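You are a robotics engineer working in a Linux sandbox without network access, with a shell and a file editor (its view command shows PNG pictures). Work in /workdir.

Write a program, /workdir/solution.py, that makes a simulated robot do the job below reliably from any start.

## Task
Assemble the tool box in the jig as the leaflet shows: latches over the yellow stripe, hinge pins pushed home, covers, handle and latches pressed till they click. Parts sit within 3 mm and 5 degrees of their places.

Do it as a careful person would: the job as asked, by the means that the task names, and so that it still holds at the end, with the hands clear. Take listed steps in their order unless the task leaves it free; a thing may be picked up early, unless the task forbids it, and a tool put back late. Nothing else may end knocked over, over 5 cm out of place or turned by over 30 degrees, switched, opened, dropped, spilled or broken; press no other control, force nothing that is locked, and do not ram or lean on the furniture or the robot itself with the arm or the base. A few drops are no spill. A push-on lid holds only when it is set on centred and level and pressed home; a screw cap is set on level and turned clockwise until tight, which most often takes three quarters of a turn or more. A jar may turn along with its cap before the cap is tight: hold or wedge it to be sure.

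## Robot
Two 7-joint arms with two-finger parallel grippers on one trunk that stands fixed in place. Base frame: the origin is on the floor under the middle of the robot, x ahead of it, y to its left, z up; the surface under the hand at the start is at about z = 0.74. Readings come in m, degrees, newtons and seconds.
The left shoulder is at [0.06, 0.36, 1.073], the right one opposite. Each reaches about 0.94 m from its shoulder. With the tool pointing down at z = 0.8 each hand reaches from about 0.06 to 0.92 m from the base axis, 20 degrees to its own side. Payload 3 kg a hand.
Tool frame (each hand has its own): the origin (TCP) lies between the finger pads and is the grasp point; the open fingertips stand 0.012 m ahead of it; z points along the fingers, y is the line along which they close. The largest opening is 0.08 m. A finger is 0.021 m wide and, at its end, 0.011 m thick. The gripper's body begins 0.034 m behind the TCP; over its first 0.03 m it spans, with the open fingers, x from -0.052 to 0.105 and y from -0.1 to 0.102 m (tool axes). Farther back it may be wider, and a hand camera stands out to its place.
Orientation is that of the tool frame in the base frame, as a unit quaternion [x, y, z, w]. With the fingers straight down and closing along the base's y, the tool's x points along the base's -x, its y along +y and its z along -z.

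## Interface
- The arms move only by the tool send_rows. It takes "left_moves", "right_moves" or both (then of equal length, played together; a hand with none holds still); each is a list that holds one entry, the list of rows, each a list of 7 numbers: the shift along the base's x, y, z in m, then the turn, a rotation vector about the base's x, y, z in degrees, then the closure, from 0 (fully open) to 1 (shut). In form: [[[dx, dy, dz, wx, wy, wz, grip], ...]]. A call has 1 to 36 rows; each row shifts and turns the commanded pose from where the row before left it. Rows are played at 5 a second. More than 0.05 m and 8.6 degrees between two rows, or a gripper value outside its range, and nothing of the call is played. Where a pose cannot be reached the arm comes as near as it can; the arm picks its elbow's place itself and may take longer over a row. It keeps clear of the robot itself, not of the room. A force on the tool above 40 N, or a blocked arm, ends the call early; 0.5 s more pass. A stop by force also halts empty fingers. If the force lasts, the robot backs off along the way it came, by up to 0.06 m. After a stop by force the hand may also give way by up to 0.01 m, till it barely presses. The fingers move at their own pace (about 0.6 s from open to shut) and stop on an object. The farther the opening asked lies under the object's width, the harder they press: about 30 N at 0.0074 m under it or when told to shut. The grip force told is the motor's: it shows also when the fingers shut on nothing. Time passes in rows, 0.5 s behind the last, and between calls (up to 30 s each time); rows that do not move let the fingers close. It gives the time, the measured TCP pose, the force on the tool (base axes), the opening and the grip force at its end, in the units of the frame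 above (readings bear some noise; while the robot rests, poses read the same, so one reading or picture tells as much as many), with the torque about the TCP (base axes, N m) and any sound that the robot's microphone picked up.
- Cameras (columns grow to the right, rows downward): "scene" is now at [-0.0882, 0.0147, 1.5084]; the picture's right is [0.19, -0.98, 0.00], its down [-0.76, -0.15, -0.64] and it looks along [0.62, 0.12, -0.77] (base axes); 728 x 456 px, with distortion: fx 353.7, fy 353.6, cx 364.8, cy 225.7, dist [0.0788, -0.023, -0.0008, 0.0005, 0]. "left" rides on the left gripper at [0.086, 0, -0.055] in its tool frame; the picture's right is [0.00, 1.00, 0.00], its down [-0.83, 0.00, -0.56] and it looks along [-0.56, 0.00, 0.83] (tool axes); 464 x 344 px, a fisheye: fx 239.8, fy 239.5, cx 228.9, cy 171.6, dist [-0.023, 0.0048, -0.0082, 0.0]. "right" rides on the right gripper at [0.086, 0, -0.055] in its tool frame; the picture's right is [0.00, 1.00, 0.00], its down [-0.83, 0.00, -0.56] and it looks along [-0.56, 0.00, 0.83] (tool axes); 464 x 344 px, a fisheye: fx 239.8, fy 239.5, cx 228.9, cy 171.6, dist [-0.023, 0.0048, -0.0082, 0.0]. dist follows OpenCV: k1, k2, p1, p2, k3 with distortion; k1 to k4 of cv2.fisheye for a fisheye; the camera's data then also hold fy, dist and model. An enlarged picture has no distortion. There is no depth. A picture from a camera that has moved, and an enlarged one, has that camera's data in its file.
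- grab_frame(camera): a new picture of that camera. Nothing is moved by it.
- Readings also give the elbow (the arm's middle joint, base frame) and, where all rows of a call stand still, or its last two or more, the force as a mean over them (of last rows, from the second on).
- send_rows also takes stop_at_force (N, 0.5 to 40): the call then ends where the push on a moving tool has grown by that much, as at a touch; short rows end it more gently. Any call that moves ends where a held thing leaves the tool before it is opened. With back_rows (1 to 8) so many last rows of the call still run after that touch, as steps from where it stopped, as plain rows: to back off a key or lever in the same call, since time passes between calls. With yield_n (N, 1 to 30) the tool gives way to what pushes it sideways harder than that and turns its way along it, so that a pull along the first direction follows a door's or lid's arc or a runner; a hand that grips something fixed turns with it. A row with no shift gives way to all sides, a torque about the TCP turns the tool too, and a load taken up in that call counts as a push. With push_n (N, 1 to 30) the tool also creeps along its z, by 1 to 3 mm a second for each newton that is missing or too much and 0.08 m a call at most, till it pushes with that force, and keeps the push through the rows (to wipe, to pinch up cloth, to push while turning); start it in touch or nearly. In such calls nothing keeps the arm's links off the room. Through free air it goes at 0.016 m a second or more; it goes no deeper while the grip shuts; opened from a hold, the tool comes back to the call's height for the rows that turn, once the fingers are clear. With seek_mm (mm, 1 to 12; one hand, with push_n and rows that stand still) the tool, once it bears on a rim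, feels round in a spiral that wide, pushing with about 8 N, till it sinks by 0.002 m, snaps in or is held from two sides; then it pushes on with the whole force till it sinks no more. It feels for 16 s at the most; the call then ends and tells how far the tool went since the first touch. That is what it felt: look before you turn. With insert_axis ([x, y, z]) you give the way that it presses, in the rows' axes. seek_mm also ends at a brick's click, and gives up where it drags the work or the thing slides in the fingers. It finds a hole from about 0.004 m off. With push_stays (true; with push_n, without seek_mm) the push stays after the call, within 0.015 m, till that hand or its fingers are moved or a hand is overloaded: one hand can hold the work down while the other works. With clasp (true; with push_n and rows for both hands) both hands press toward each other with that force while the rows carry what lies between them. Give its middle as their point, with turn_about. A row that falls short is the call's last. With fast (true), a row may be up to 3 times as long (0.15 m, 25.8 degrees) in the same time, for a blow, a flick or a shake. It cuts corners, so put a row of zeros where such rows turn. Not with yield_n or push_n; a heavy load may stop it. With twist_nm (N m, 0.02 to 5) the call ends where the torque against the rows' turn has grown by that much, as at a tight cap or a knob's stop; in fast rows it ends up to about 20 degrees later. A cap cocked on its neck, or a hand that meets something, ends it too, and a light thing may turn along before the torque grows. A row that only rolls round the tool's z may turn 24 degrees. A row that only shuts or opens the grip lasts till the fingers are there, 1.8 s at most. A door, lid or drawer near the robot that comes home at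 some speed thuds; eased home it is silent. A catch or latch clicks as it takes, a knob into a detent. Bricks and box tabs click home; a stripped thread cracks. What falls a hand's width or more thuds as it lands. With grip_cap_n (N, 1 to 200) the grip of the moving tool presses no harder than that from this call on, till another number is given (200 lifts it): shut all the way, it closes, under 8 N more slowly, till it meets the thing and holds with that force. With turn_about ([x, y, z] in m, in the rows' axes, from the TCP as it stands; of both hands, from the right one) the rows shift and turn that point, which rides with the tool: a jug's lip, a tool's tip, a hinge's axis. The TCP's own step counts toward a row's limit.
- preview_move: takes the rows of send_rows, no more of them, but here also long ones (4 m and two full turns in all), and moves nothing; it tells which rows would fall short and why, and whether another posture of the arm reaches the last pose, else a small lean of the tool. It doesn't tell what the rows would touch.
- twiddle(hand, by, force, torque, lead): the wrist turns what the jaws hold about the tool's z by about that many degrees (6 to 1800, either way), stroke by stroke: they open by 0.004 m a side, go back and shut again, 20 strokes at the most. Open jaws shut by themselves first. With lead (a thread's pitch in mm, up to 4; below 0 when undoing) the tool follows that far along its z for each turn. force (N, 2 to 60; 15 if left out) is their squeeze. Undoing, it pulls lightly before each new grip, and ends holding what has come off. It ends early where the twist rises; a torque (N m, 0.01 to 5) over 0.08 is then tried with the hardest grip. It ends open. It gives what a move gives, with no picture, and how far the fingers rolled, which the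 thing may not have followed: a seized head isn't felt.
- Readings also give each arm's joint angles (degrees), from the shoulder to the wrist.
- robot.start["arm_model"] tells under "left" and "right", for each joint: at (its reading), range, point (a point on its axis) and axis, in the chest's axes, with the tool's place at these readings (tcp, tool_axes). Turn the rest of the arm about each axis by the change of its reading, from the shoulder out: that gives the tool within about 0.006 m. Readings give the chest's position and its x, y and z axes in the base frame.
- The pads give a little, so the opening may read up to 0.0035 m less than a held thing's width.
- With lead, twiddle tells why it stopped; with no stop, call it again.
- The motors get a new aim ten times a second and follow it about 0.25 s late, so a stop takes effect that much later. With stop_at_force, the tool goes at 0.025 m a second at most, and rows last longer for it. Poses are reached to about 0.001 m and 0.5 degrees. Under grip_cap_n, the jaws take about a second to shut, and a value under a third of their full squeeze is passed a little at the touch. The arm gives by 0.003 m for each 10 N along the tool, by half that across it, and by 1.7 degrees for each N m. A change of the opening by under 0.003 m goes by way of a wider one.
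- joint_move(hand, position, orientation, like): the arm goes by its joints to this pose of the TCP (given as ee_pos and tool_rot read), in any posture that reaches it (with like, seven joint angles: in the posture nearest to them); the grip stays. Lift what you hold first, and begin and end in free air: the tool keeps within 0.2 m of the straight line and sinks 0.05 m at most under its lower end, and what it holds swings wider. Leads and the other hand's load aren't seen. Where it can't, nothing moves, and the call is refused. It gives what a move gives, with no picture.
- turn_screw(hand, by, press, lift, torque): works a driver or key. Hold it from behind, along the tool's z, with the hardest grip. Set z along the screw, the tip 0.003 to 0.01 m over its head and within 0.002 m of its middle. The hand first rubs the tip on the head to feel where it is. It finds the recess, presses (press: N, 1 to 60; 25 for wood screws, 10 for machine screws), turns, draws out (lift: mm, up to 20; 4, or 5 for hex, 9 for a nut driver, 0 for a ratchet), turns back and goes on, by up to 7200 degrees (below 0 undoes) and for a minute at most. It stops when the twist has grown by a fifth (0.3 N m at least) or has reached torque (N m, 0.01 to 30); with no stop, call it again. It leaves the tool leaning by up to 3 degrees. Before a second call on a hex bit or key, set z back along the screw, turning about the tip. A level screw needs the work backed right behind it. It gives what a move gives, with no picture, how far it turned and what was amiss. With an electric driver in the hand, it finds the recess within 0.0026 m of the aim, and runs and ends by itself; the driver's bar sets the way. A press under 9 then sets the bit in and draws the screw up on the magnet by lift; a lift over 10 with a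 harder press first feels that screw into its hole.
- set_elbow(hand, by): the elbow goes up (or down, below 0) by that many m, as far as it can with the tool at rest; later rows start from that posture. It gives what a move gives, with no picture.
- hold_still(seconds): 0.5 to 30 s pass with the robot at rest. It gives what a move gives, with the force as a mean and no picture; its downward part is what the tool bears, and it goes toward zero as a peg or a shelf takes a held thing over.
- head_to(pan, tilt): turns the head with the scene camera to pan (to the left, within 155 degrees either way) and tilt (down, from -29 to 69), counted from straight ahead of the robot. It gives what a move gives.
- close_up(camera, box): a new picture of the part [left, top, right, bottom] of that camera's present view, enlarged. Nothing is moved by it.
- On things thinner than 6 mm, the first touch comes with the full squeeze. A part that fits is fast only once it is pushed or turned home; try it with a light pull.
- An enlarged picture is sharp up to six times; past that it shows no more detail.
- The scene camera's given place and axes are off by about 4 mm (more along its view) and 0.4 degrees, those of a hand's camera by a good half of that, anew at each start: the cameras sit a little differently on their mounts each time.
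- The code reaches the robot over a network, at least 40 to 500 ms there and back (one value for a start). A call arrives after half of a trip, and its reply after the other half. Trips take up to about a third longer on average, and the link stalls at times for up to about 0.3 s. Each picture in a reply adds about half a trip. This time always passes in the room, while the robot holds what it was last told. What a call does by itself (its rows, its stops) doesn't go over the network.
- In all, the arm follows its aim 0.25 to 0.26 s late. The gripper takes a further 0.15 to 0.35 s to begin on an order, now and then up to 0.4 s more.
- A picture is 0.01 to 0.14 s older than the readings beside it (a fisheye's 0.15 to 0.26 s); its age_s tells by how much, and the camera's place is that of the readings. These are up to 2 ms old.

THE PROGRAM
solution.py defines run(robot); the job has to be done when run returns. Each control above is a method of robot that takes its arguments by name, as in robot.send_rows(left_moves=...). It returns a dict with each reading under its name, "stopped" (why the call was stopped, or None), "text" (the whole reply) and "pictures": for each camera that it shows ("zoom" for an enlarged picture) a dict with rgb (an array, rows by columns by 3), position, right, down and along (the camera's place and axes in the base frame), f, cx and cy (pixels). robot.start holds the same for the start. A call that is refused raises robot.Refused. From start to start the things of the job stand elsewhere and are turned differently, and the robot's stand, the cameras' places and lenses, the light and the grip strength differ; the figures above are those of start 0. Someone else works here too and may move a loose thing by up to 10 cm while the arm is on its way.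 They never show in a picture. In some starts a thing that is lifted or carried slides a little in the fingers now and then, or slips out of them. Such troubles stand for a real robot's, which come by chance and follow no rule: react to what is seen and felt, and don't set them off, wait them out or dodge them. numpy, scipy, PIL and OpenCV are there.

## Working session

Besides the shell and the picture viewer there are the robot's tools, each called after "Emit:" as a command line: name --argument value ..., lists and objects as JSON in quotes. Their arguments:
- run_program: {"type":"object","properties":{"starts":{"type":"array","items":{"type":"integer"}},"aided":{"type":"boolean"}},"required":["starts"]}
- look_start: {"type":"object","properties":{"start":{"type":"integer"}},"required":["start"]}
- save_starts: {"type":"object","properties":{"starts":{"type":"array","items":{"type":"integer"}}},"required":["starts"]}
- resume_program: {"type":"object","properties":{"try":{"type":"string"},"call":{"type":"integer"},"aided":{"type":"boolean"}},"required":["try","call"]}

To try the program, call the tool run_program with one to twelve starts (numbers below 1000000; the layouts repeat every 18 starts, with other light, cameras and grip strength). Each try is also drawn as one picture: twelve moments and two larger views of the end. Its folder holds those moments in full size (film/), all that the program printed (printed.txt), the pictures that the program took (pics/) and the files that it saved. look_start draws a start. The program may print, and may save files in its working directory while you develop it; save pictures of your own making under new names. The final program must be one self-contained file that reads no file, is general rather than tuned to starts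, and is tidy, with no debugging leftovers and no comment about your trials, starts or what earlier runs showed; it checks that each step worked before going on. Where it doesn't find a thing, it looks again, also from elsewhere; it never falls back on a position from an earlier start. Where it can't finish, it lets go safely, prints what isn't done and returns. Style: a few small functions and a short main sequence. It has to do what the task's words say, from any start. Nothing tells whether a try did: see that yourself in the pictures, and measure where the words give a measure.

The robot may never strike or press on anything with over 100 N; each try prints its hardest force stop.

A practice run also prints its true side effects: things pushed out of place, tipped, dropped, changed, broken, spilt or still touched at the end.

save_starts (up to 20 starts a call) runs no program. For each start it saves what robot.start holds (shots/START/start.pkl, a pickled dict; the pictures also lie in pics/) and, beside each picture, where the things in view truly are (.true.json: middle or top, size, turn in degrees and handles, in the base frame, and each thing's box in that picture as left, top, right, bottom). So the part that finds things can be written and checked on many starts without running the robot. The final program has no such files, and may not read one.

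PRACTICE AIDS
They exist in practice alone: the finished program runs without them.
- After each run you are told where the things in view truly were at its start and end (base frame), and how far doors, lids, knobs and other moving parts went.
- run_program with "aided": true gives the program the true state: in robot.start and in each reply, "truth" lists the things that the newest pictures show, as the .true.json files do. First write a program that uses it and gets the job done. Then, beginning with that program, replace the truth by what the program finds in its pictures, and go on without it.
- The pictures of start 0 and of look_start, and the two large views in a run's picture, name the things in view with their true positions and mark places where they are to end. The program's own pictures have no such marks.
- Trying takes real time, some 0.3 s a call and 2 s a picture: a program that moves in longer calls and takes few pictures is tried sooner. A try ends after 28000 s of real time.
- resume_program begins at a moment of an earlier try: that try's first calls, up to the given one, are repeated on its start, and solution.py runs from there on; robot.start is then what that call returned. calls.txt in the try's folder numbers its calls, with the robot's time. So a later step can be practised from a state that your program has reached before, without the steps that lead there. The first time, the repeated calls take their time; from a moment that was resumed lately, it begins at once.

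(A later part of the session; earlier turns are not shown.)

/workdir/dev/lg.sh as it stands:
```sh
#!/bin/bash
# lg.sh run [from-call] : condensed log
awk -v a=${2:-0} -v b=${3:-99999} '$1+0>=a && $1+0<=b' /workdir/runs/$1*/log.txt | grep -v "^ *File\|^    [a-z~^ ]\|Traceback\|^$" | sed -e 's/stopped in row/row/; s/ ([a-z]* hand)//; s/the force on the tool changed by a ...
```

```bash
cd /workdir; dev/lg.sh 013_start0 60 | grep -v JIG; dev/lg.sh 013_start5 84 |grep "!\|let"; dev/lg.sh 013_start13 25 | grep -v "fit JIG"; cat runs/013_start0/settle.txt | cut -c1-120
```

```text
 66 168.7 closed 2.3 of 3 F [0.1 -0.9 -0.3]
 68 171.9 insert Hold(right c0.6 w3 at [613 142 809] spin 179 lean [0 -12] post [634 38 82]) BODY@[619 99 798] [-43 0 2 0 0 0]
 71 176.1 fit DIVIDER pic 71 d [0.2 -0.1 0 -0.2 -0.8 0.1] q 0.86 0.83 mid [614.7 142.1 860.1] yaw 90.2
 71 176.1 fit BODY pic 71 d [1.3 -1.1 -0.5 -0 -0.1 0.1] q 0.59 0.57 mid [618 98.2 797.6] yaw -89.9
 76 187.4 ! right row 19: TOUCH [] at [612.3 141.9 808.4] F [0.5, 1.3, 0.5] w 2.3
 76 187.4 let go [-41.9 -0.8 3.7 -0.1 0.3 179.8] F [0.5 1.3 0.5]
 80 192.3 fit DIVIDER pic 80 d [0.1 0.2 0.3 0.1 -0.3 0.2] q 0.83 0.62 mid [614.1 142.1 784.1] yaw 90.1
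 80 192.3 === assemble divider [43 0 2.5] real 196
 82 196.2 fit DIVIDER pic 82 d [0 0.1 -0.1 0 0 -0.1] q 0.80 0.84 mid [437.3 287.3 771.5] yaw -90.0
 82 196.2 pick DIVIDER@[437 287 772] Hold(right c0.6 w3 at [435 287 796] spin -179 lean [0 -12] post [645 42 62])
 88 206.2 closed 2.3 of 3 F [0.2 -0.2 0.1]
 90 209.2 insert Hold(right c0.6 w3 at [617 55 809] spin 0 lean [0 12] post [646 61 -75]) BODY@[618 98 798] [43 0 2 0 0 0]
 92 217.3 ! right row 1: the held thing left the tool [] at [616 58.4 888.7] F [-0.4, 0.5, -0.3] w 0.0
 93 217.3 fit DIVIDER pic 93 d [1.3 0.3 0.6 -0.1 -1.7 0.3] q 0.43 0.18 mid [612.6 58.7 863.4] yaw -90.2
 93 217.3 fit BODY pic 93 d [-1.3 -0.1 -0.4 -0 0 0] q 0.47 0.48 mid [617.9 99.5 797.2] yaw -89.9
 98 227.8 ! right row 17: TOUCH [] at [619.2 57.5 826.2] F [-0.3, 0.0, -0.3] w 0.0
100 231.4 fit DIVIDER pic 100 d [0.9 0.3 0.1 -0.3 -0.2 0.5] q 0.37 0.45 mid [612.5 54.5 860.2] yaw -90.7
100 231.4 fit DIVIDER pic 100 d [-1.5 0.2 -1.4 -0.3 0.1 0.7] q 0.37 0.18 mid [615.1 54.2 861.1] yaw -90.9
100 231.4 ^^^^
100 231.4 END real 226
 93 196.9 ! right row 19: TOUCH [] at [664.7 -44.3 808] F [-0.8, 1.4, 0.2] w 2.1
 98 208.5 ! right row 19: TOUCH [] at [664.8 -42.9 808] F [-1.1, -0.7, -0.3] w 2.1
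105 222.2 ! right row 19: TOUCH [] at [664.7 -44.2 807.9] F [-0.9, 0.7, 0.5] w 2.1
 26 87.7 fit BODY pic 26 d [0.4 -0.1 -0 0.1 0.1 -0.3] q 0.60 0.63 mid [780.7 390 784.5] yaw -89.1
 26 87.7 pick BODY@[781 390 784] Hold(left c2.9 w2 at [713 389 800] spin -89 lean [0 0] post [570 38 -47])
 30 96.6 closed 2.7 of 2.5 F [-0.3 1.3 -0.3]
 32 99.6 insert Hold(left c0.1 w2 at [651 50 813] spin -90 lean [-0 -0] post [582 40 -17]) JIG@[715 50 762] [0 0 0 0 0 0]
 35 104.4 fit BODY pic 35 d [-0.2 0.5 -2.2 0.1 -0.3 0] q 0.78 0.57 mid [719.6 49.5 829.5] yaw -90.2
 40 112.6 ! left row 7: TOUCH [] at [650.4 50.1 812.4] F [3.4, 0.4, -2.7] w 2.7
 42 114.9 fit BODY pic 42 d [-0 0 -0 -0 0 -0] q 0.80 0.59 mid [717.9 49.6 827.3] yaw -90.0
 47 123.1 ! left row 7: TOUCH [] at [651.9 50.5 812.5] F [0.2, 0.5, -1.7] w 2.7
 49 125.4 fit BODY pic 49 d [-0 0 -0 -0 -0 -0] q 0.82 0.59 mid [718.2 49.7 828] yaw -90.0
 54 133.5 ! left row 7: TOUCH [] at [650.8 50.1 812.7] F [1.0, -1.0, -2.3] w 2.7
 54 133.5 END real 155
26 left 1 [0.8 0.4 2.6 0.  0.5 0.6] [-0.88, 0.21, 0.19, -0.1, 0.05, 0.04]
28 left 4 [ 0.5 -0.5  1.  -0.1  0.1  0. ] [-0.71, -0.42, -0.12, -0.1, 0.05, 0.04]
38 left 4 [ 0.  -1.5 -0.5 -0.8  0.5  0.3] [-0.24, -0.14, 0.3, -0.03, 0.26, -0.07]
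45 left 4 [-2.2 -0.5  3.1 -0.1  0.  -0. ] [-0.6, -0.34, -0.0, 0.03, 0.25, -0.01]
59 right 1 [-1.2 -1.6 -0.1  0.3 -0.  -0. ] [-0.41, 0.28, -0.91, 0.3, 0.01, -0.03]
61 right 4 [ 1.1  0.4  0.7 -0.3  0.1 -0.2] [-0.61, 0.58, -0.46, -0.14, 0.12, -0.2]
71 right 4 [-1.6  1.   4.2  0.   0.8  0.2] [-0.28, -0.42, 0.46, -0.1, 0.13, 0.16]
82 right 3 [ 1.2 -1.6  5.9  0.2  0.1  0. ] [-0.13, 0.14, -1.02, -0.26, 0.08, -0.15]
86 right 1 [-1.   0.9 -1.8  0.2 -0.   0. ] [0.05, -0.35, 0.08, 0.18, -0.03, 0.01]
93 right 4 [-4.1 -2.3  7.6  0.   1.6 -0.3] [0.26, 0.39, -0.24, 0.15, -0.21, -0.24]
```

```bash
cd /workdir && ls dev src runs && wc -l src/*
```

```text
dev:
ba.py
base0.py
build.py
fits.py
lg.sh
lib.py
mont.py
mount.py
pm.py
tune.py
util.py
x_collect.py
x_common.py
x_touch.py
x_trace.py

runs:
002_start0
003_start0
004_start0
005_start0
006_start0
007_start0
008_start0
009_start0
009_start1
009_start2
009_start3
009_start4
009_start5
009_start6
009_start7
009_start8
010_start0
011_start0
011_start5
011_start7
011_start9
012_start0
012_start5
013_start0
013_start13
013_start5

src:
a_geometry.py
b_models.py
c_fit.py
d_motion.py
e_find.py
f_kinds.py
g_bench.py
h_plan.py
i_work.py
j_main.py
  187 src/a_geometry.py
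   74 src/b_models.py
  177 src/c_fit.py
  139 src/d_motion.py
  119 src/e_find.py
   75 src/f_kinds.py
  207 src/g_bench.py
  166 src/h_plan.py
  200 src/i_work.py
   19 src/j_main.py
 1363 total
```

```bash
cd /workdir && cat src/a_geometry.py src/b_models.py
```

```text
"""Assembles the small tool box in its jig. Lengths are in mm and angles in degrees throughout.

Every part has a measured model. The head camera finds the parts by colour and outline; the hand
cameras then fit the models' edges, on the table, between the fingers and at their place in the box.
"""
from collections import namedtuple
from functools import lru_cache
from itertools import product

import cv2
import numpy as np
from scipy.optimize import least_squares
from scipy.spatial.transform import Rotation

# ---------------------------------------------------------------- poses (4 x 4 matrices)

X, Y, Z = np.eye(3)


def shift(x=0.0, y=0.0, z=0.0):
    pose = np.eye(4)
    pose[:3, 3] = x, y, z
    return pose


def turn(x=0.0, y=0.0, z=0.0):
    pose = np.eye(4)
    pose[:3, :3] = cv2.Rodrigues(np.radians([float(x), float(y), float(z)]))[0]
    return pose


def nudge(six):
    return shift(*six[:3]) @ turn(*six[3:])


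def six_of(pose):
    return np.r_[pose[:3, 3], Rotation.from_matrix(pose[:3, :3]).as_rotvec(degrees=True)]


def inv(pose):
    return np.linalg.inv(pose)


def place_of(pose, points):
    return np.asarray(points, float) @ pose[:3, :3].T + pose[:3, 3]


def unit(v):
    return v / (np.linalg.norm(v, axis=-1, keepdims=True) + 1e-12)


def apart(pose, other, point=(0, 0, 0)):
    """The distance between two poses at this point, and the angle between them."""
    return (np.linalg.norm(place_of(pose, point) - place_of(other, point)),
            np.linalg.norm(six_of(inv(pose) @ other)[3:]))


def yaw_of(pose):
    return np.degrees(np.arctan2(pose[1, 0], pose[0, 0]))


def wrap(angle):
    return (angle + 180) % 360 - 180


# ---------------------------------------------------------------- models


class Solid:
    """A convex outline in two axes, drawn out along the third from low to high."""

    def __init__(self, outline, axis, low, high, bevel=0.4, smooth=False, marked=True):
        outline = np.array(outline, float)
        order = np.argsort([k for k in range(3) if k != axis] + [axis])
        n = len(outline)
        self.corners = np.vstack([np.c_[outline, [end] * n] for end in sorted((low, high))])[:, order]
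        along = np.roll(outline, -1, 0) - outline
        out = unit(np.c_[along[:, 1], -along[:, 0]])
        out *= np.sign(np.sum(out * (outline - outline.mean(0)), 1))[:, None]
        self.normals = np.vstack([np.c_[out, [0] * n], [[0, 0, -1], [0, 0, 1]]])[:, order]
        self.offsets = (self.normals @ self.corners.T).max(1)
        self.edges = []
        for i in range(n if marked else 0):
            j = (i + 1) % n
            self.edges += [(i, j, i, n, bevel, False), (n + i, n + j, i, n + 1, bevel, False),
                           (j, n + j, i, j, 0 if smooth else bevel, smooth)]


def block(xs, ys, zs, **look):
    return Solid([(xs[0], ys[0]), (xs[1], ys[0]), (xs[1], ys[1]), (xs[0], ys[1])], 2, *zs, **look)


def rod(axis, centre, radius, low, high, **look):
    angles = np.arange(16) * np.pi / 8
    outline = np.array(centre) + radius * np.c_[np.cos(angles), np.sin(angles)]
    return Solid(outline, axis, low, high, smooth=True, **look)


def both(half):
    return -half, half


def tray(half_x, half_y, zs, wall, taper=0.0, rim=1.0, foot=1.0):
    """A floor and four walls that lean out by the taper. Only the walls' long edges are marked."""
    def profile(half, s):
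        return [(s * (half - inset), z) for inset, z in
                ((taper, zs[0]), (taper + wall, zs[0]), (wall, zs[1]), (0, zs[1]))]
    solids = [block(both(half_x - taper - wall), both(half_y - taper - wall), (zs[0], zs[0] + wall), marked=False)]
    for s, (axis, length, half) in product((-1, 1), ((0, half_x, half_y), (1, half_y, half_x))):
        solids.append(Solid(profile(half, s), axis, *both(length - wall - taper), bevel=rim))
        solids[-1].edges = [(*edge[:4], foot if k == 3 else rim, False) for k, edge in enumerate(solids[-1].edges[2::3]) if k]
    for s, t in product((-1, 1), repeat=2):
        x, y = half_x - wall - taper, half_y - wall - taper
        solids.append(Solid(np.array([(x - 1, y + wall), (x + wall, y - 1), (x, y - 1), (x - 1, y)]) * (s, t), 2, *zs,
                            marked=False))
    return solids


class Model:
    """Convex solids, with points along their edges for fitting and over their faces for clearance."""

    def __init__(self, solids, colour=None, step=3.0, least=1):
        self.solids, self.colour = solids, colour
        self.corners = np.vstack([s.corners for s in solids])
        self.middle = (self.corners.min(0) + self.corners.max(0)) / 2
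        self.radius = np.linalg.norm(self.corners - self.middle, axis=1).max()
        self.half = np.ptp(self.corners, axis=0) / 2
        self.normals = np.vstack([s.normals for s in solids])
        self.offsets = np.concatenate([s.offsets for s in solids])
        self.firsts = np.cumsum([0] + [len(s.offsets) for s in solids[:-1]])
        marks = []
        for s in solids:
            for a, b, f, g, bevel, smooth in s.edges:
                along = s.corners[b] - s.corners[a]
                count = max(least, int(np.linalg.norm(along) / step + 0.37))
                marks += [np.r_[s.corners[a] + along * (k + 0.5) / count, unit(along), s.normals[f], s.normals[g],
                                bevel, smooth] for k in range(count)]
        self.marks = np.array(marks).reshape(-1, 14)
        self.points = np.vstack([self.corners, self.marks[:, :3]])
        self.free = (self.gaps(self.marks[:, :3]) < 0.05).sum(1) < 2

    def gaps(self, points):
        """How far each point lies outside each solid."""
        return np.maximum.reduceat(points @ self.normals.T - self.offsets, self.firsts, axis=1)

    def crossed(self, starts, ends):
        """Which of these straight lines pass through a solid."""
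        above = starts @ self.normals.T - self.offsets
        rate = (ends - starts) @ self.normals.T
        at = -above / np.where(np.abs(rate) < 1e-9, 1e-9, rate)
        enter = np.maximum.reduceat(np.where(rate <= -1e-9, at, 0.0), self.firsts, axis=1)
        leave = np.minimum.reduceat(np.where(rate > -1e-9, at, 1.0), self.firsts, axis=1)
        return (np.maximum(enter, 0) < np.minimum(leave, 1)).any(1)

    def edge_points(self, eye, chosen):
        """Where the chosen marks on the bevelled edges appear from the eye, and their outward directions."""
        point, along, first, second = (self.marks[chosen, k:k + 3] for k in (0, 3, 6, 9))
        bevel, sight = self.marks[chosen, 12:13], unit(eye - point)
        out = unit(np.cross(along, sight))
        out *= np.where(np.sum(out * (first + second), 1) < 0, -1, 1)[:, None]
        facing = np.c_[np.sum(first * sight, 1), np.sum(second * sight, 1)] > 0
        outline = facing[:, 0] ^ facing[:, 1]
        axis = point - bevel * (first + second) / (1 + np.sum(first * second, 1))[:, None]
        return axis + bevel * np.where(outline[:, None], out, unit(first + second)), out, facing.sum(1)

    def seen_from(self, eye):
        """The marks in sight, and for each whether it is a crease (0), an inner (1) or an outer outline (2)."""
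        chosen = np.flatnonzero(self.free)
        _, out, faces = self.edge_points(eye, chosen)
        keep = (faces == 1) | ((faces == 2) & (self.marks[chosen, 13] == 0))
        chosen, out, faces = chosen[keep], out[keep], faces[keep]
        beside = self.marks[chosen, :3] + 0.3 * out * (faces == 1)[:, None]
        near = beside + 0.5 * unit(eye - beside)
        keep = ~self.crossed(near, eye)
        backed = self.crossed(near + 0.7 * out, near + 0.7 * out + 3 * (near - eye))
        return chosen[keep], np.where(faces == 2, 0, np.where(backed, 1, 2))[keep]


def clearance(model, pose, others, most=15.0):
    """The least gap between the model and the others, up to most."""
    for other, at in others:
        relative = inv(at) @ pose
        if np.linalg.norm(place_of(relative, model.middle) - other.middle) < model.radius + other.radius + most:
            for solid, points in ((other, place_of(relative, model.points)), (model, place_of(inv(relative), other.points))):
                near = (np.abs(points - solid.middle) < solid.half + most).all(1)
                most = solid.gaps(points[near]).min(initial=most)
    return most


# A part's frame: x to the box's right, y to its back (the hinge), z up, the origin under its middle.
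SIDES = (-1, 1)
CORNERS = list(product(SIDES, SIDES))
TABLE_Z = 740.0


def jig_blocks():
    def profile(inner, s):
        return np.array([(inner, 0), (inner + 10, 0), (inner + 10, 18), (inner + 5, 18), (inner, 13)]) * (s, 1)
    return [solid for s, t in CORNERS for solid in (Solid(profile(130.8, s), 1, t * 36, t * 58),
                                                    Solid(profile(65.85, t), 0, s * 103, s * 125))]


def body_solids():
    solids = tray(130, 65, (0, 68), 2.5, 1)
    for s in SIDES:
        solids += [block((s * x, s * (x + 10)), (65.5, 82.6), (58.5, 89)) for x in (87, 115)]
        solids += [block((s * 57, s * 93), (-65, -74.5), (49, 53), bevel=0.8)]
        solids += [block((s * 43 + k * 1.8, s * 43 + k * 4.9), (t * 62.5, t * 57.3), (2.5, 45)) for k, t in CORNERS]
    return solids


def lid_solids():
    solids = tray(130, 65, (4, 32), 2.5) + [block(both(127), both(62), (0, 7.5), marked=False)]
    for s in SIDES:
        solids += [block((s * 71, s * 73.6), both(62.5), (7, 32), bevel=0.8),
                   block((s * 99, s * 113.7), (65, 82.2), (7.5, 24.5)), rod(0, (-72.8, 22.3), 2.9, s * 54.5, s * 96)]
        solids += [block((s * x, s * (x + 3.7)), (-65, -77.5), (13.5, 26.7)) for x in (50.8, 96)]
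    for s, t in CORNERS:
        solids += [rod(2, (s * 100.8, t * 36.3), 2.7, 7, 17, bevel=0),
                   block((s * 45.3 + t * 10.45, s * 45.3 + t * 13), both(14.2), (7, 19.5), bevel=0.8),
                   block((s * 34.85, s * 55.75), (t * 11.5, t * 14.2), (7, 19.5), bevel=0.8)]
    return solids


@lru_cache(maxsize=None)
def hand_model(opening, whole=True):
    finger = [[(0, 12), (11, 12), (12.5, -6), (0, -6)], [(6, -6), (12.5, -6), (26, -34), (26, -40), (6, -40)]]
    palm = [(-20, -34), (20, -34), (32, -75), (32, -125), (-32, -125), (-32, -75)]
    camera = [(98, -46), (114, -69), (90, -86), (28, -110), (28, -92), (74, -62)]
    back = [(-20, -40), (-52, -40), (-64, -54), (-64, -90), (-20, -90)]
    solids = [Solid((np.array(part) + (opening / 2, 0)) * (s, 1), 0, -10.5, 10.5) for s in SIDES for part in finger]
    solids += [Solid(palm, 1, -103, 103)]
    solids += [Solid(camera, 1, -18, 18), Solid(back, 1, -22, 22), rod(2, (0, 0), 55, -290, -125)] * whole
    return Model(solids, step=5)


JIG = Model(jig_blocks(), "red")
PLATE = Model([block(both(154.3), both(87.5), (-12, 0))], step=6)
STRIPE = Model([block(both(100), (-87, -72), (-1, 0.2))], "yellow")
BODY = Model(body_solids(), "dark", 4)
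LID = Model(lid_solids(), "lime")
DIVIDER = Model([block(both(1.5), both(61.3), (0, 56), bevel=0.2)], "orange", 6, 7)
CUPS = {colour: Model(tray(38.2, 30.2, (0, 50.4), 2, 3) + [
    Solid([(-25, 2), (25, 2), (28, 50.4), (11.5, 58.3), (-11.5, 58.3), (-28, 50.4)], 0, -1.25, 1.25)], colour)
    for colour in ("yellow", "red")}
HOLDER = Model([block(both(11), both(46), (0, 14), bevel=0.1)], "blue")
COVER = Model([block(both(29.5), both(64.5), (5, 7.8), bevel=1), block(both(25), both(60), (0, 5)),
               block(both(5.8), both(25.5), (7.8, 21), bevel=1.2)], "green")
HANDLE = Model([block(both(54.5), both(10.6), (34.6, 49), bevel=2.5)]
               + [block((s * 35, s * 55), both(11), (0, 34.6), bevel=1.2) for s in SIDES], "dark")
# The pin's origin is under its head and its shaft runs along x; the latch's is the top of its front face.
PIN = Model([rod(0, (0, 0), 5.5, -12, 0, bevel=1), rod(0, (0, 0), 2.1, 0, 40, bevel=1)], "red", 2)
LATCH = Model([block(both(20), ys, zs, bevel=0.6) for ys, zs in (
    ((0, 3.7), (-59.8, 0)), ((3.7, 13.6), (-21.5, -17)), ((10.2, 13.6), (-29.7, -21.5)))], "red", 2)
PIN_BLOCK = Model([block(both(35), both(16), (0, 37))], "dark")
PIN_HEADS = Model([rod(1, (s * 22, 25.8), 5.5, -31, -19, bevel=1) for s in SIDES], "red", 2)
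RACK = Model([block(both(31), both(30), (0, 4))]
             + [block((s * 22 + t * 1.8, s * 22 + t * 6), both(30), (4, 18)) for s, t in CORNERS], "dark")
RAIL = Model([block(both(64.6), both(17), (0, 5), bevel=0.6), block(both(62.5), both(2.5), (5, 45), bevel=0.6)], "grey")
LEAFLET = Model([Solid([(0, 0), (148.5, 257), (152, 255), (4, 0)], 0, -210, 210)], "pale", 12)
FINISHED_BOX = Model([block(both(139), (-82, 83), (0, 100)), block(both(55), both(11), (100, 122))], step=6)
```

```bash
cd /workdir && cat src/c_fit.py src/d_motion.py
```

```text
# ---------------------------------------------------------------- fitting models to pictures

HUES = {"red": (2, 10), "orange": (20, 9), "yellow": (48, 19), "lime": (79, 11), "green": (100, 11), "blue": (221, 20)}


def ramp(values, none, full):
    return np.clip((values - none) / (full - none), 0, 1)


class View:
    """An enlarged picture with its camera's pose; for a hand's camera also the tool's pose and the opening."""

    def __init__(self, picture, pose, tool=None, opening=None, zoom=1.0):
        self.pose, self.tool, self.opening = pose, tool, opening
        self.f, self.centre = zoom * picture["f"], np.array([picture["cx"], picture["cy"]])
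        self.rgb = cv2.GaussianBlur(np.asarray(picture["rgb"], np.float32), (0, 0), 0.6)
        self.size = np.array(self.rgb.shape[1::-1])
        self.maps = {}

    def pixels(self, points):
        local = place_of(inv(self.pose), points)
        return self.centre + self.f * local[..., :2] / np.maximum(local[..., 2:], 1.0)

    def ground(self, pixel, z):
        """The point at height z that is seen at this pixel."""
        ray = self.pose[:3, :3] @ np.r_[(np.asarray(pixel) - self.centre) / self.f, 1]
        return self.pose[:3, 3] + ray * (z - self.pose[2, 3]) / min(ray[2], -1e-3)

    def likeness(self, colour):
        """For each pixel, how much it looks like that colour, from 0 to 1."""
        if colour not in self.maps:
            hue, saturation, value = cv2.split(cv2.cvtColor(self.rgb / 255, cv2.COLOR_RGB2HSV))
            plain = ramp(saturation, 0.5, 0.35)
            table = np.percentile(value, 70)
            if colour == "dark":
                like = plain * ramp(value, 0.7 * table, 0.5 * table)
            elif colour == "pale":
                like = plain * ramp(value, 0.75 * table + 0.25, 0.5 * table + 0.5)
            elif colour == "grey":
                around = cv2.medianBlur(np.uint8(255 * value), 71) / 255
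                like = ramp(np.abs(value - around) / table, 0.03, 0.1) * ramp(value, 0.3 * table, 0.5 * table)
            else:
                middle, spread = HUES[colour]
                like = ramp(np.abs(wrap(hue - middle)), 1.5 * spread, 0.5 * spread)
                like *= ramp(saturation, 0.2, 0.45) * ramp(value, 0.08, 0.18)
            self.maps[colour] = like.astype(np.float32)
        return self.maps[colour]


def hand_in(view):
    """The fingers that hide a part of a hand camera's view."""
    return [] if view.tool is None else [(hand_model(round(view.opening), False), view.tool)]


def sample(image, pixels):
    pixels = pixels.astype(np.float32)
    return cv2.remap(image, pixels[..., 0], pixels[..., 1], cv2.INTER_LINEAR, borderMode=cv2.BORDER_REPLICATE)


class Edges:
    """A model's edges as they should appear in a view, and the picture's contrast across each of them."""

    def __init__(self, view, model, pose, others, reach):
        eye = place_of(inv(pose), view.pose[:3, 3])
        chosen, kind = model.seen_from(eye)
        local, out, _ = model.edge_points(eye, chosen)
        points = place_of(pose, local)
        pixels = view.pixels(points)
        along = view.pixels(place_of(pose, local + model.marks[chosen, 3:6])) - pixels
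        outward = view.pixels(place_of(pose, local + out)) - pixels
        keep = ((pixels > 3) & (pixels < view.size - 4)).all(1)
        keep &= np.linalg.norm(along, axis=1) > 0.25 * np.linalg.norm(outward, axis=1)
        for other, at in others:
            back = inv(at) @ pose
            sight, aside = unit(eye - model.middle), place_of(inv(back), other.middle) - model.middle
            for side in (-1, 1) if np.linalg.norm(np.cross(sight, aside)) < model.radius + other.radius else ():
                near = place_of(back, local + side * out + 2.5 * unit(eye - local))
                keep &= ~other.crossed(near, place_of(back, eye))
        self.view, self.chosen, self.kind = view, chosen[keep], kind[keep]
        self.points, self.pixels, along = points[keep], pixels[keep], unit(along[keep])
        self.normals = np.c_[along[:, 1], -along[:, 0]]
        self.normals *= np.sign(np.sum(self.normals * outward[keep], 1))[:, None]
        self.weights = np.array([0.15, 0.3, 1.0])[self.kind]
        self.scale = view.f / np.linalg.norm(eye - model.middle)
        self.half = int(np.clip(reach * self.scale, 5, 90))
        self.contrast = self.read_contrast(model.colour, along) if keep.any() else np.zeros((0, 2 * self.half + 1))

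    def read_contrast(self, colour, along):
        steps = np.arange(-self.half - 3, self.half + 4)[None, :, None]
        lines = self.pixels[:, None] + steps * self.normals[:, None]
        rgb = np.mean([sample(self.view.rgb, lines + k * along[:, None]) for k in (-1.5, 0, 1.5)], 0)
        jump = np.linalg.norm(rgb[:, 4:-2] - rgb[:, 2:-4], axis=2) / np.sqrt(rgb[:, 3:-3].mean(2) / 128 + 0.1)
        contrast = jump / (jump + 30)
        if colour:
            like = sample(self.view.likeness(colour), lines)
            drop = np.clip(2 * (like[:, :-6] - like[:, 6:]), -0.5, 1)
            contrast *= np.where(self.kind[:, None] == 2, 0.45 + 0.55 * drop, 1)
        return contrast

    def slopes(self, frame):
        """How many pixels each edge moves for a unit nudge of the model in this frame."""
        moves = [frame @ nudge(0.1 * axis) @ inv(frame) for axis in np.eye(6)]
        return np.stack([self.moved(place_of(move, self.points)) / 0.1 for move in moves], 1)

    def moved(self, points):
        return np.sum((self.view.pixels(points) - self.pixels) * self.normals, 1)

    def peaks(self, blur):
        """For each edge the offset of the contrast peak nearest to it, and that peak's height."""
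        c, offsets = self.contrast, np.arange(1 - self.half, self.half)
        tops = np.where((c[:, 1:-1] >= c[:, :-2]) & (c[:, 1:-1] > c[:, 2:]), c[:, 1:-1], 0)
        best = np.argmax(tops ** 2 * np.exp(-0.5 * (offsets / blur) ** 2), 1)
        left, top, right = (c[np.arange(len(c)), best + k] for k in range(3))
        fine = np.clip(0.5 * (left - right) / np.minimum(left - 2 * top + right, -1e-6), -0.5, 0.5)
        return offsets[best] + fine, tops[np.arange(len(c)), best]

    def trust(self, blur):
        """The peaks' offsets, and their weights for a least-squares step."""
        offsets, heights = self.peaks(blur)
        return offsets, self.weights * np.clip(heights / 0.3, 0, 1) ** 2 / (1 + (2 * offsets / blur) ** 2) ** 2

    def matched(self):
        offsets, heights = self.peaks(2.0)
        return (np.abs(offsets) < max(1.3, 0.5 * self.scale)) & (heights > 0.14)


def best_nudge(edge_sets, frame, spread):
    """Searches the nudges within the spread for the one that lays the edges on most contrast."""
    rng = np.random.default_rng(0)
    slopes = [e.slopes(frame) for e in edge_sets]
    tries = rng.normal(size=(2500, 6)) * spread
    for narrow in (0.3, 0.15, 0.07, 0.03):
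        score = -0.002 * np.sum((tries / spread) ** 2, 1)
        for e, slope in zip(edge_sets, slopes):
            blur = max(0.8, 0.5 * narrow * np.median(np.linalg.norm(slope * spread, axis=1)))
            soft = cv2.dilate(e.contrast, np.ones((1, 2 * int(blur) + 1), np.uint8))
            soft = cv2.GaussianBlur(soft, (0, 1), blur)
            columns = np.clip(np.rint(slope @ tries.T).astype(int) + e.half, 0, 2 * e.half)
            score += e.weights @ np.take_along_axis(soft, columns, 1) / e.weights.sum()
        best = tries[np.argsort(-score)[:20]]
        tries = np.vstack([best, np.repeat(best, 40, 0) + rng.normal(size=(800, 6)) * spread * narrow])
    return best[0]


Fit = namedtuple("Fit", "pose outline inner")


def fit(model, pose, views, spread, others=(), frame=None):
    """Fits a model that lies within about the spread (along and about the frame's axes) of this pose.

    Gives the pose, and the shares of the outline and of the inner edges that the pictures show there."""
    spread = np.maximum(spread, 1e-3)
    frame = pose @ shift(*model.middle) if frame is None else frame
    total, reach = np.zeros(6), 2.5 * (spread[:3].max() + np.radians(spread[3:].max()) * model.radius)

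    def edges_at(reach):
        at = frame @ nudge(total) @ inv(frame) @ pose
        found = [Edges(v, model, at, [*others, *hand_in(v)], reach) for v in views]
        return at, [e for e in found if len(e.kind) >= 6]

    for narrow in (1.0, 0.35):
        at, edge_sets = edges_at(reach * narrow)
        if edge_sets and reach * narrow > 1.5:
            total += best_nudge(edge_sets, frame @ shift(*total[:3]), spread * narrow)
    for blur in (3.0, 2.0, 1.5, 1.5):
        at, edge_sets = edges_at(2.0)
        normal, pull = np.diag(spread ** -2.0), -total / spread ** 2
        for e in edge_sets:
            slope, (offsets, weights) = e.slopes(frame @ shift(*total[:3])), e.trust(blur * max(1, e.scale / 4))
            weights = weights / max(1, (e.scale / 3) ** 2)
            normal, pull = normal + slope.T @ (slope * weights[:, None]), pull + slope.T @ (offsets * weights)
        total += np.linalg.solve(normal, pull)
    at, edge_sets = edges_at(2.0)
    return Fit(at, *(np.concatenate([e.matched()[(e.kind == 2) == outer] for e in edge_sets] + [np.zeros(4)]).mean()
                     for outer in (True, False)))


# ---------------------------------------------------------------- arms

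DOWN = turn(y=180)
UPPER_ARM, FOREARM, WRIST_TO_TCP, WRIST_OFFSET = 326.6, 392.8, 207.0, 88.0


def tool_pose(position, spin=0.0, lean=(0.0, 0.0)):
    """The tool points down with its camera toward the robot, is spun about z and then leant about x and y."""
    return shift(*position) @ turn(*lean) @ turn(z=spin) @ DOWN


def spin_and_lean(tool):
    axis = np.cross((0, 0, -1), tool[:3, 2])
    lean = unit(axis)[:2] * np.degrees(np.arctan2(np.linalg.norm(axis), -tool[2, 2]))
    return yaw_of(turn(*-lean) @ tool @ DOWN), lean


def camera_pose(picture):
    pose = shift(*1000 * np.asarray(picture["position"]))
    pose[:3, :3] = Rotation.from_matrix(np.c_[picture["right"], picture["down"], picture["along"]]).as_matrix()
    return pose


def box_round(lens, camera, points, least):
    """The box of a camera's picture that holds these points."""
    local = place_of(inv(camera), points)
    spread = np.linalg.norm(local[:, :2], axis=1, keepdims=True) + 1e-9
    angle = np.minimum(np.arctan2(spread, local[:, 2:]), 1.2)
    fisheye = lens.get("model") == "fisheye"
    pixels = (lens["cx"], lens["cy"]) + lens["f"] * local[:, :2] / spread * (angle if fisheye else np.tan(angle))
    size = np.array(np.shape(lens["rgb"])[1::-1])
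    if fisheye:
        pixels = np.clip(pixels, size * (0.16, 0), size * (0.84, 0.88))
    low, high = np.clip(pixels.min(0), 0, size), np.clip(pixels.max(0), 0, size)
    half = np.maximum((high - low) / 2 + 4, least / 2)
    middle = np.clip((low + high) / 2, np.minimum(half, size / 2), size - np.minimum(half, size / 2))
    return [int(v) for v in np.r_[np.maximum(middle - half, 0), np.minimum(middle + half, size)]]


class Arm:
    """One arm with its hand and camera. Every move starts from the measured pose."""

    def __init__(self, robot, name):
        self.robot, self.name, self.reply = robot, name, robot.start
        self.shoulder = 1000 * (np.array(robot.start["chest position"]) + robot.start["arm_model"][name]["point"][0])
        self.side = np.sign(self.shoulder[1])
        self.lens = robot.start["pictures"][name]
        self.mount = inv(self.tool) @ camera_pose(self.lens)
        self.asked, self.zoom = self.opening, 1.0
        self.load = self.hold = None
        self.home = tool_pose((380, self.side * 540, 1130), self.side * 20)

    @property
    def tool(self):
        pose = shift(*1000 * np.array(self.reply[self.name + "_ee_pos"]))
        pose[:3, :3] = Rotation.from_quat(self.reply[self.name + "_tool_rot"]).as_matrix()
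        return pose

    @property
    def opening(self):
        return 1000 * self.reply[self.name + "_width"]

    @property
    def force(self):
        return np.array(self.reply[self.name + "_force"])

    def posture(self, tools):
        """With the elbow up: the wrist's distance from the shoulder, its bend, and its roll from mid range."""
        def dot(a, b):
            return np.sum(a * b, -1, keepdims=True)
        along = tools[..., :3, 2]
        pivot = tools[..., :3, 3] - WRIST_TO_TCP * along - self.shoulder
        forearm = unit(pivot * (1, 1, 0))
        for _ in range(4):
            offset = unit(forearm - along * dot(forearm, along))
            wrist = pivot - WRIST_OFFSET * offset
            stretch = np.sqrt(dot(wrist, wrist))
            dip = np.arccos(np.clip((stretch ** 2 + FOREARM ** 2 - UPPER_ARM ** 2) / (2 * stretch * FOREARM), -1, 1))
            slope = np.arcsin(wrist[..., 2:] / stretch) - dip - np.radians(12)
            forearm = unit(wrist * (1, 1, 0)) * np.cos(slope) + Z * np.sin(slope)
        roll = np.degrees(np.arctan2(-dot(offset, tools[..., :3, 1]), -dot(offset, tools[..., :3, 0])))
        return stretch[..., 0], np.degrees(np.arccos(dot(forearm, along)))[..., 0], wrap(roll + 45 * self.side)[..., 0]

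    def strain(self, tools):
        """A cost that grows toward the arm's limits and is endless beyond them."""
        stretch, bend, roll = self.posture(tools)
        excess = np.array([(stretch - 630) / 25, (45 - bend) / 12, (np.abs(roll) - 110) / 20])
        return np.where((stretch < 705) & (bend > 22) & (np.abs(roll) < 150), np.sum(excess.clip(0) ** 2, 0), np.inf)

    def path(self, start, goal, step=45.0):
        """Poses along the straight line; the wrist rolls the way that keeps it within its range."""
        (spin, lean), (last_spin, last_lean) = spin_and_lean(start), spin_and_lean(goal)
        headings = [np.degrees(np.arctan2(*(pose[:3, 3] - self.shoulder)[1::-1])) for pose in (start, goal)]
        expected = self.posture(goal)[2] - self.posture(start)[2] + headings[1] - headings[0]
        roll = expected + wrap(last_spin - spin - expected)
        count = int(max(np.linalg.norm(goal[:3, 3] - start[:3, 3]) / step,
                        np.hypot(roll, np.linalg.norm(last_lean - lean)) / 7.0)) + 1
        return [tool_pose(start[:3, 3] + k * (goal[:3, 3] - start[:3, 3]), spin + k * roll,
                          lean + k * (last_lean - lean)) for k in np.arange(1, count + 1) / count]

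    def rows(self, poses):
        poses, closure = [self.tool, *poses], float(np.clip(1 - self.asked / 80, 0, 1))
        steps = np.diff(np.round([pose[:3, 3] for pose in poses], 1), axis=0) / 1000
        return [[*map(float, step), *map(float, six_of(after @ inv(before))[3:]), closure]
                for step, before, after in zip(steps, poses, poses[1:])]

    def play(self, rows, **options):
        """Plays rows; false if a force stopped them."""
        for first in range(0, len(rows), 36):
            self.reply = self.robot.send_rows(**{self.name + "_moves": [rows[first:first + 36]]}, **options)
            if self.reply["stopped"]:
                return False
        return True

    def go(self, *goals, step=45.0, rest=0, **options):
        """Goes through the goals, then rests for so many rows; false if it was stopped."""
        poses = [self.tool]
        for goal in goals:
            poses += self.path(poses[-1], goal, step)
        return self.play(self.rows(poses[1:] + rest * poses[-1:]), **options)

    def settle(self, goal, within=0.5):
        """Takes out what friction has left between the tool and the goal."""
        for share in (1.0, 0.7, 0.7, 0.7):
            far, angle = apart(self.tool, goal)
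            if far > within or angle > 0.6 * within:
                self.go(self.tool @ nudge(share * six_of(inv(self.tool) @ goal)), step=10, rest=1)

    def grip(self, opening):
        self.asked = opening
        self.play(self.rows([self.tool]))

    def look(self, points):
        """An enlarged picture of these points, taken at rest."""
        camera = self.tool @ self.mount
        picture = self.robot.close_up(camera=self.name, box=box_round(self.lens, camera, points, 80))
        return View(picture["pictures"]["zoom"], camera, self.tool, self.opening, self.zoom)
```

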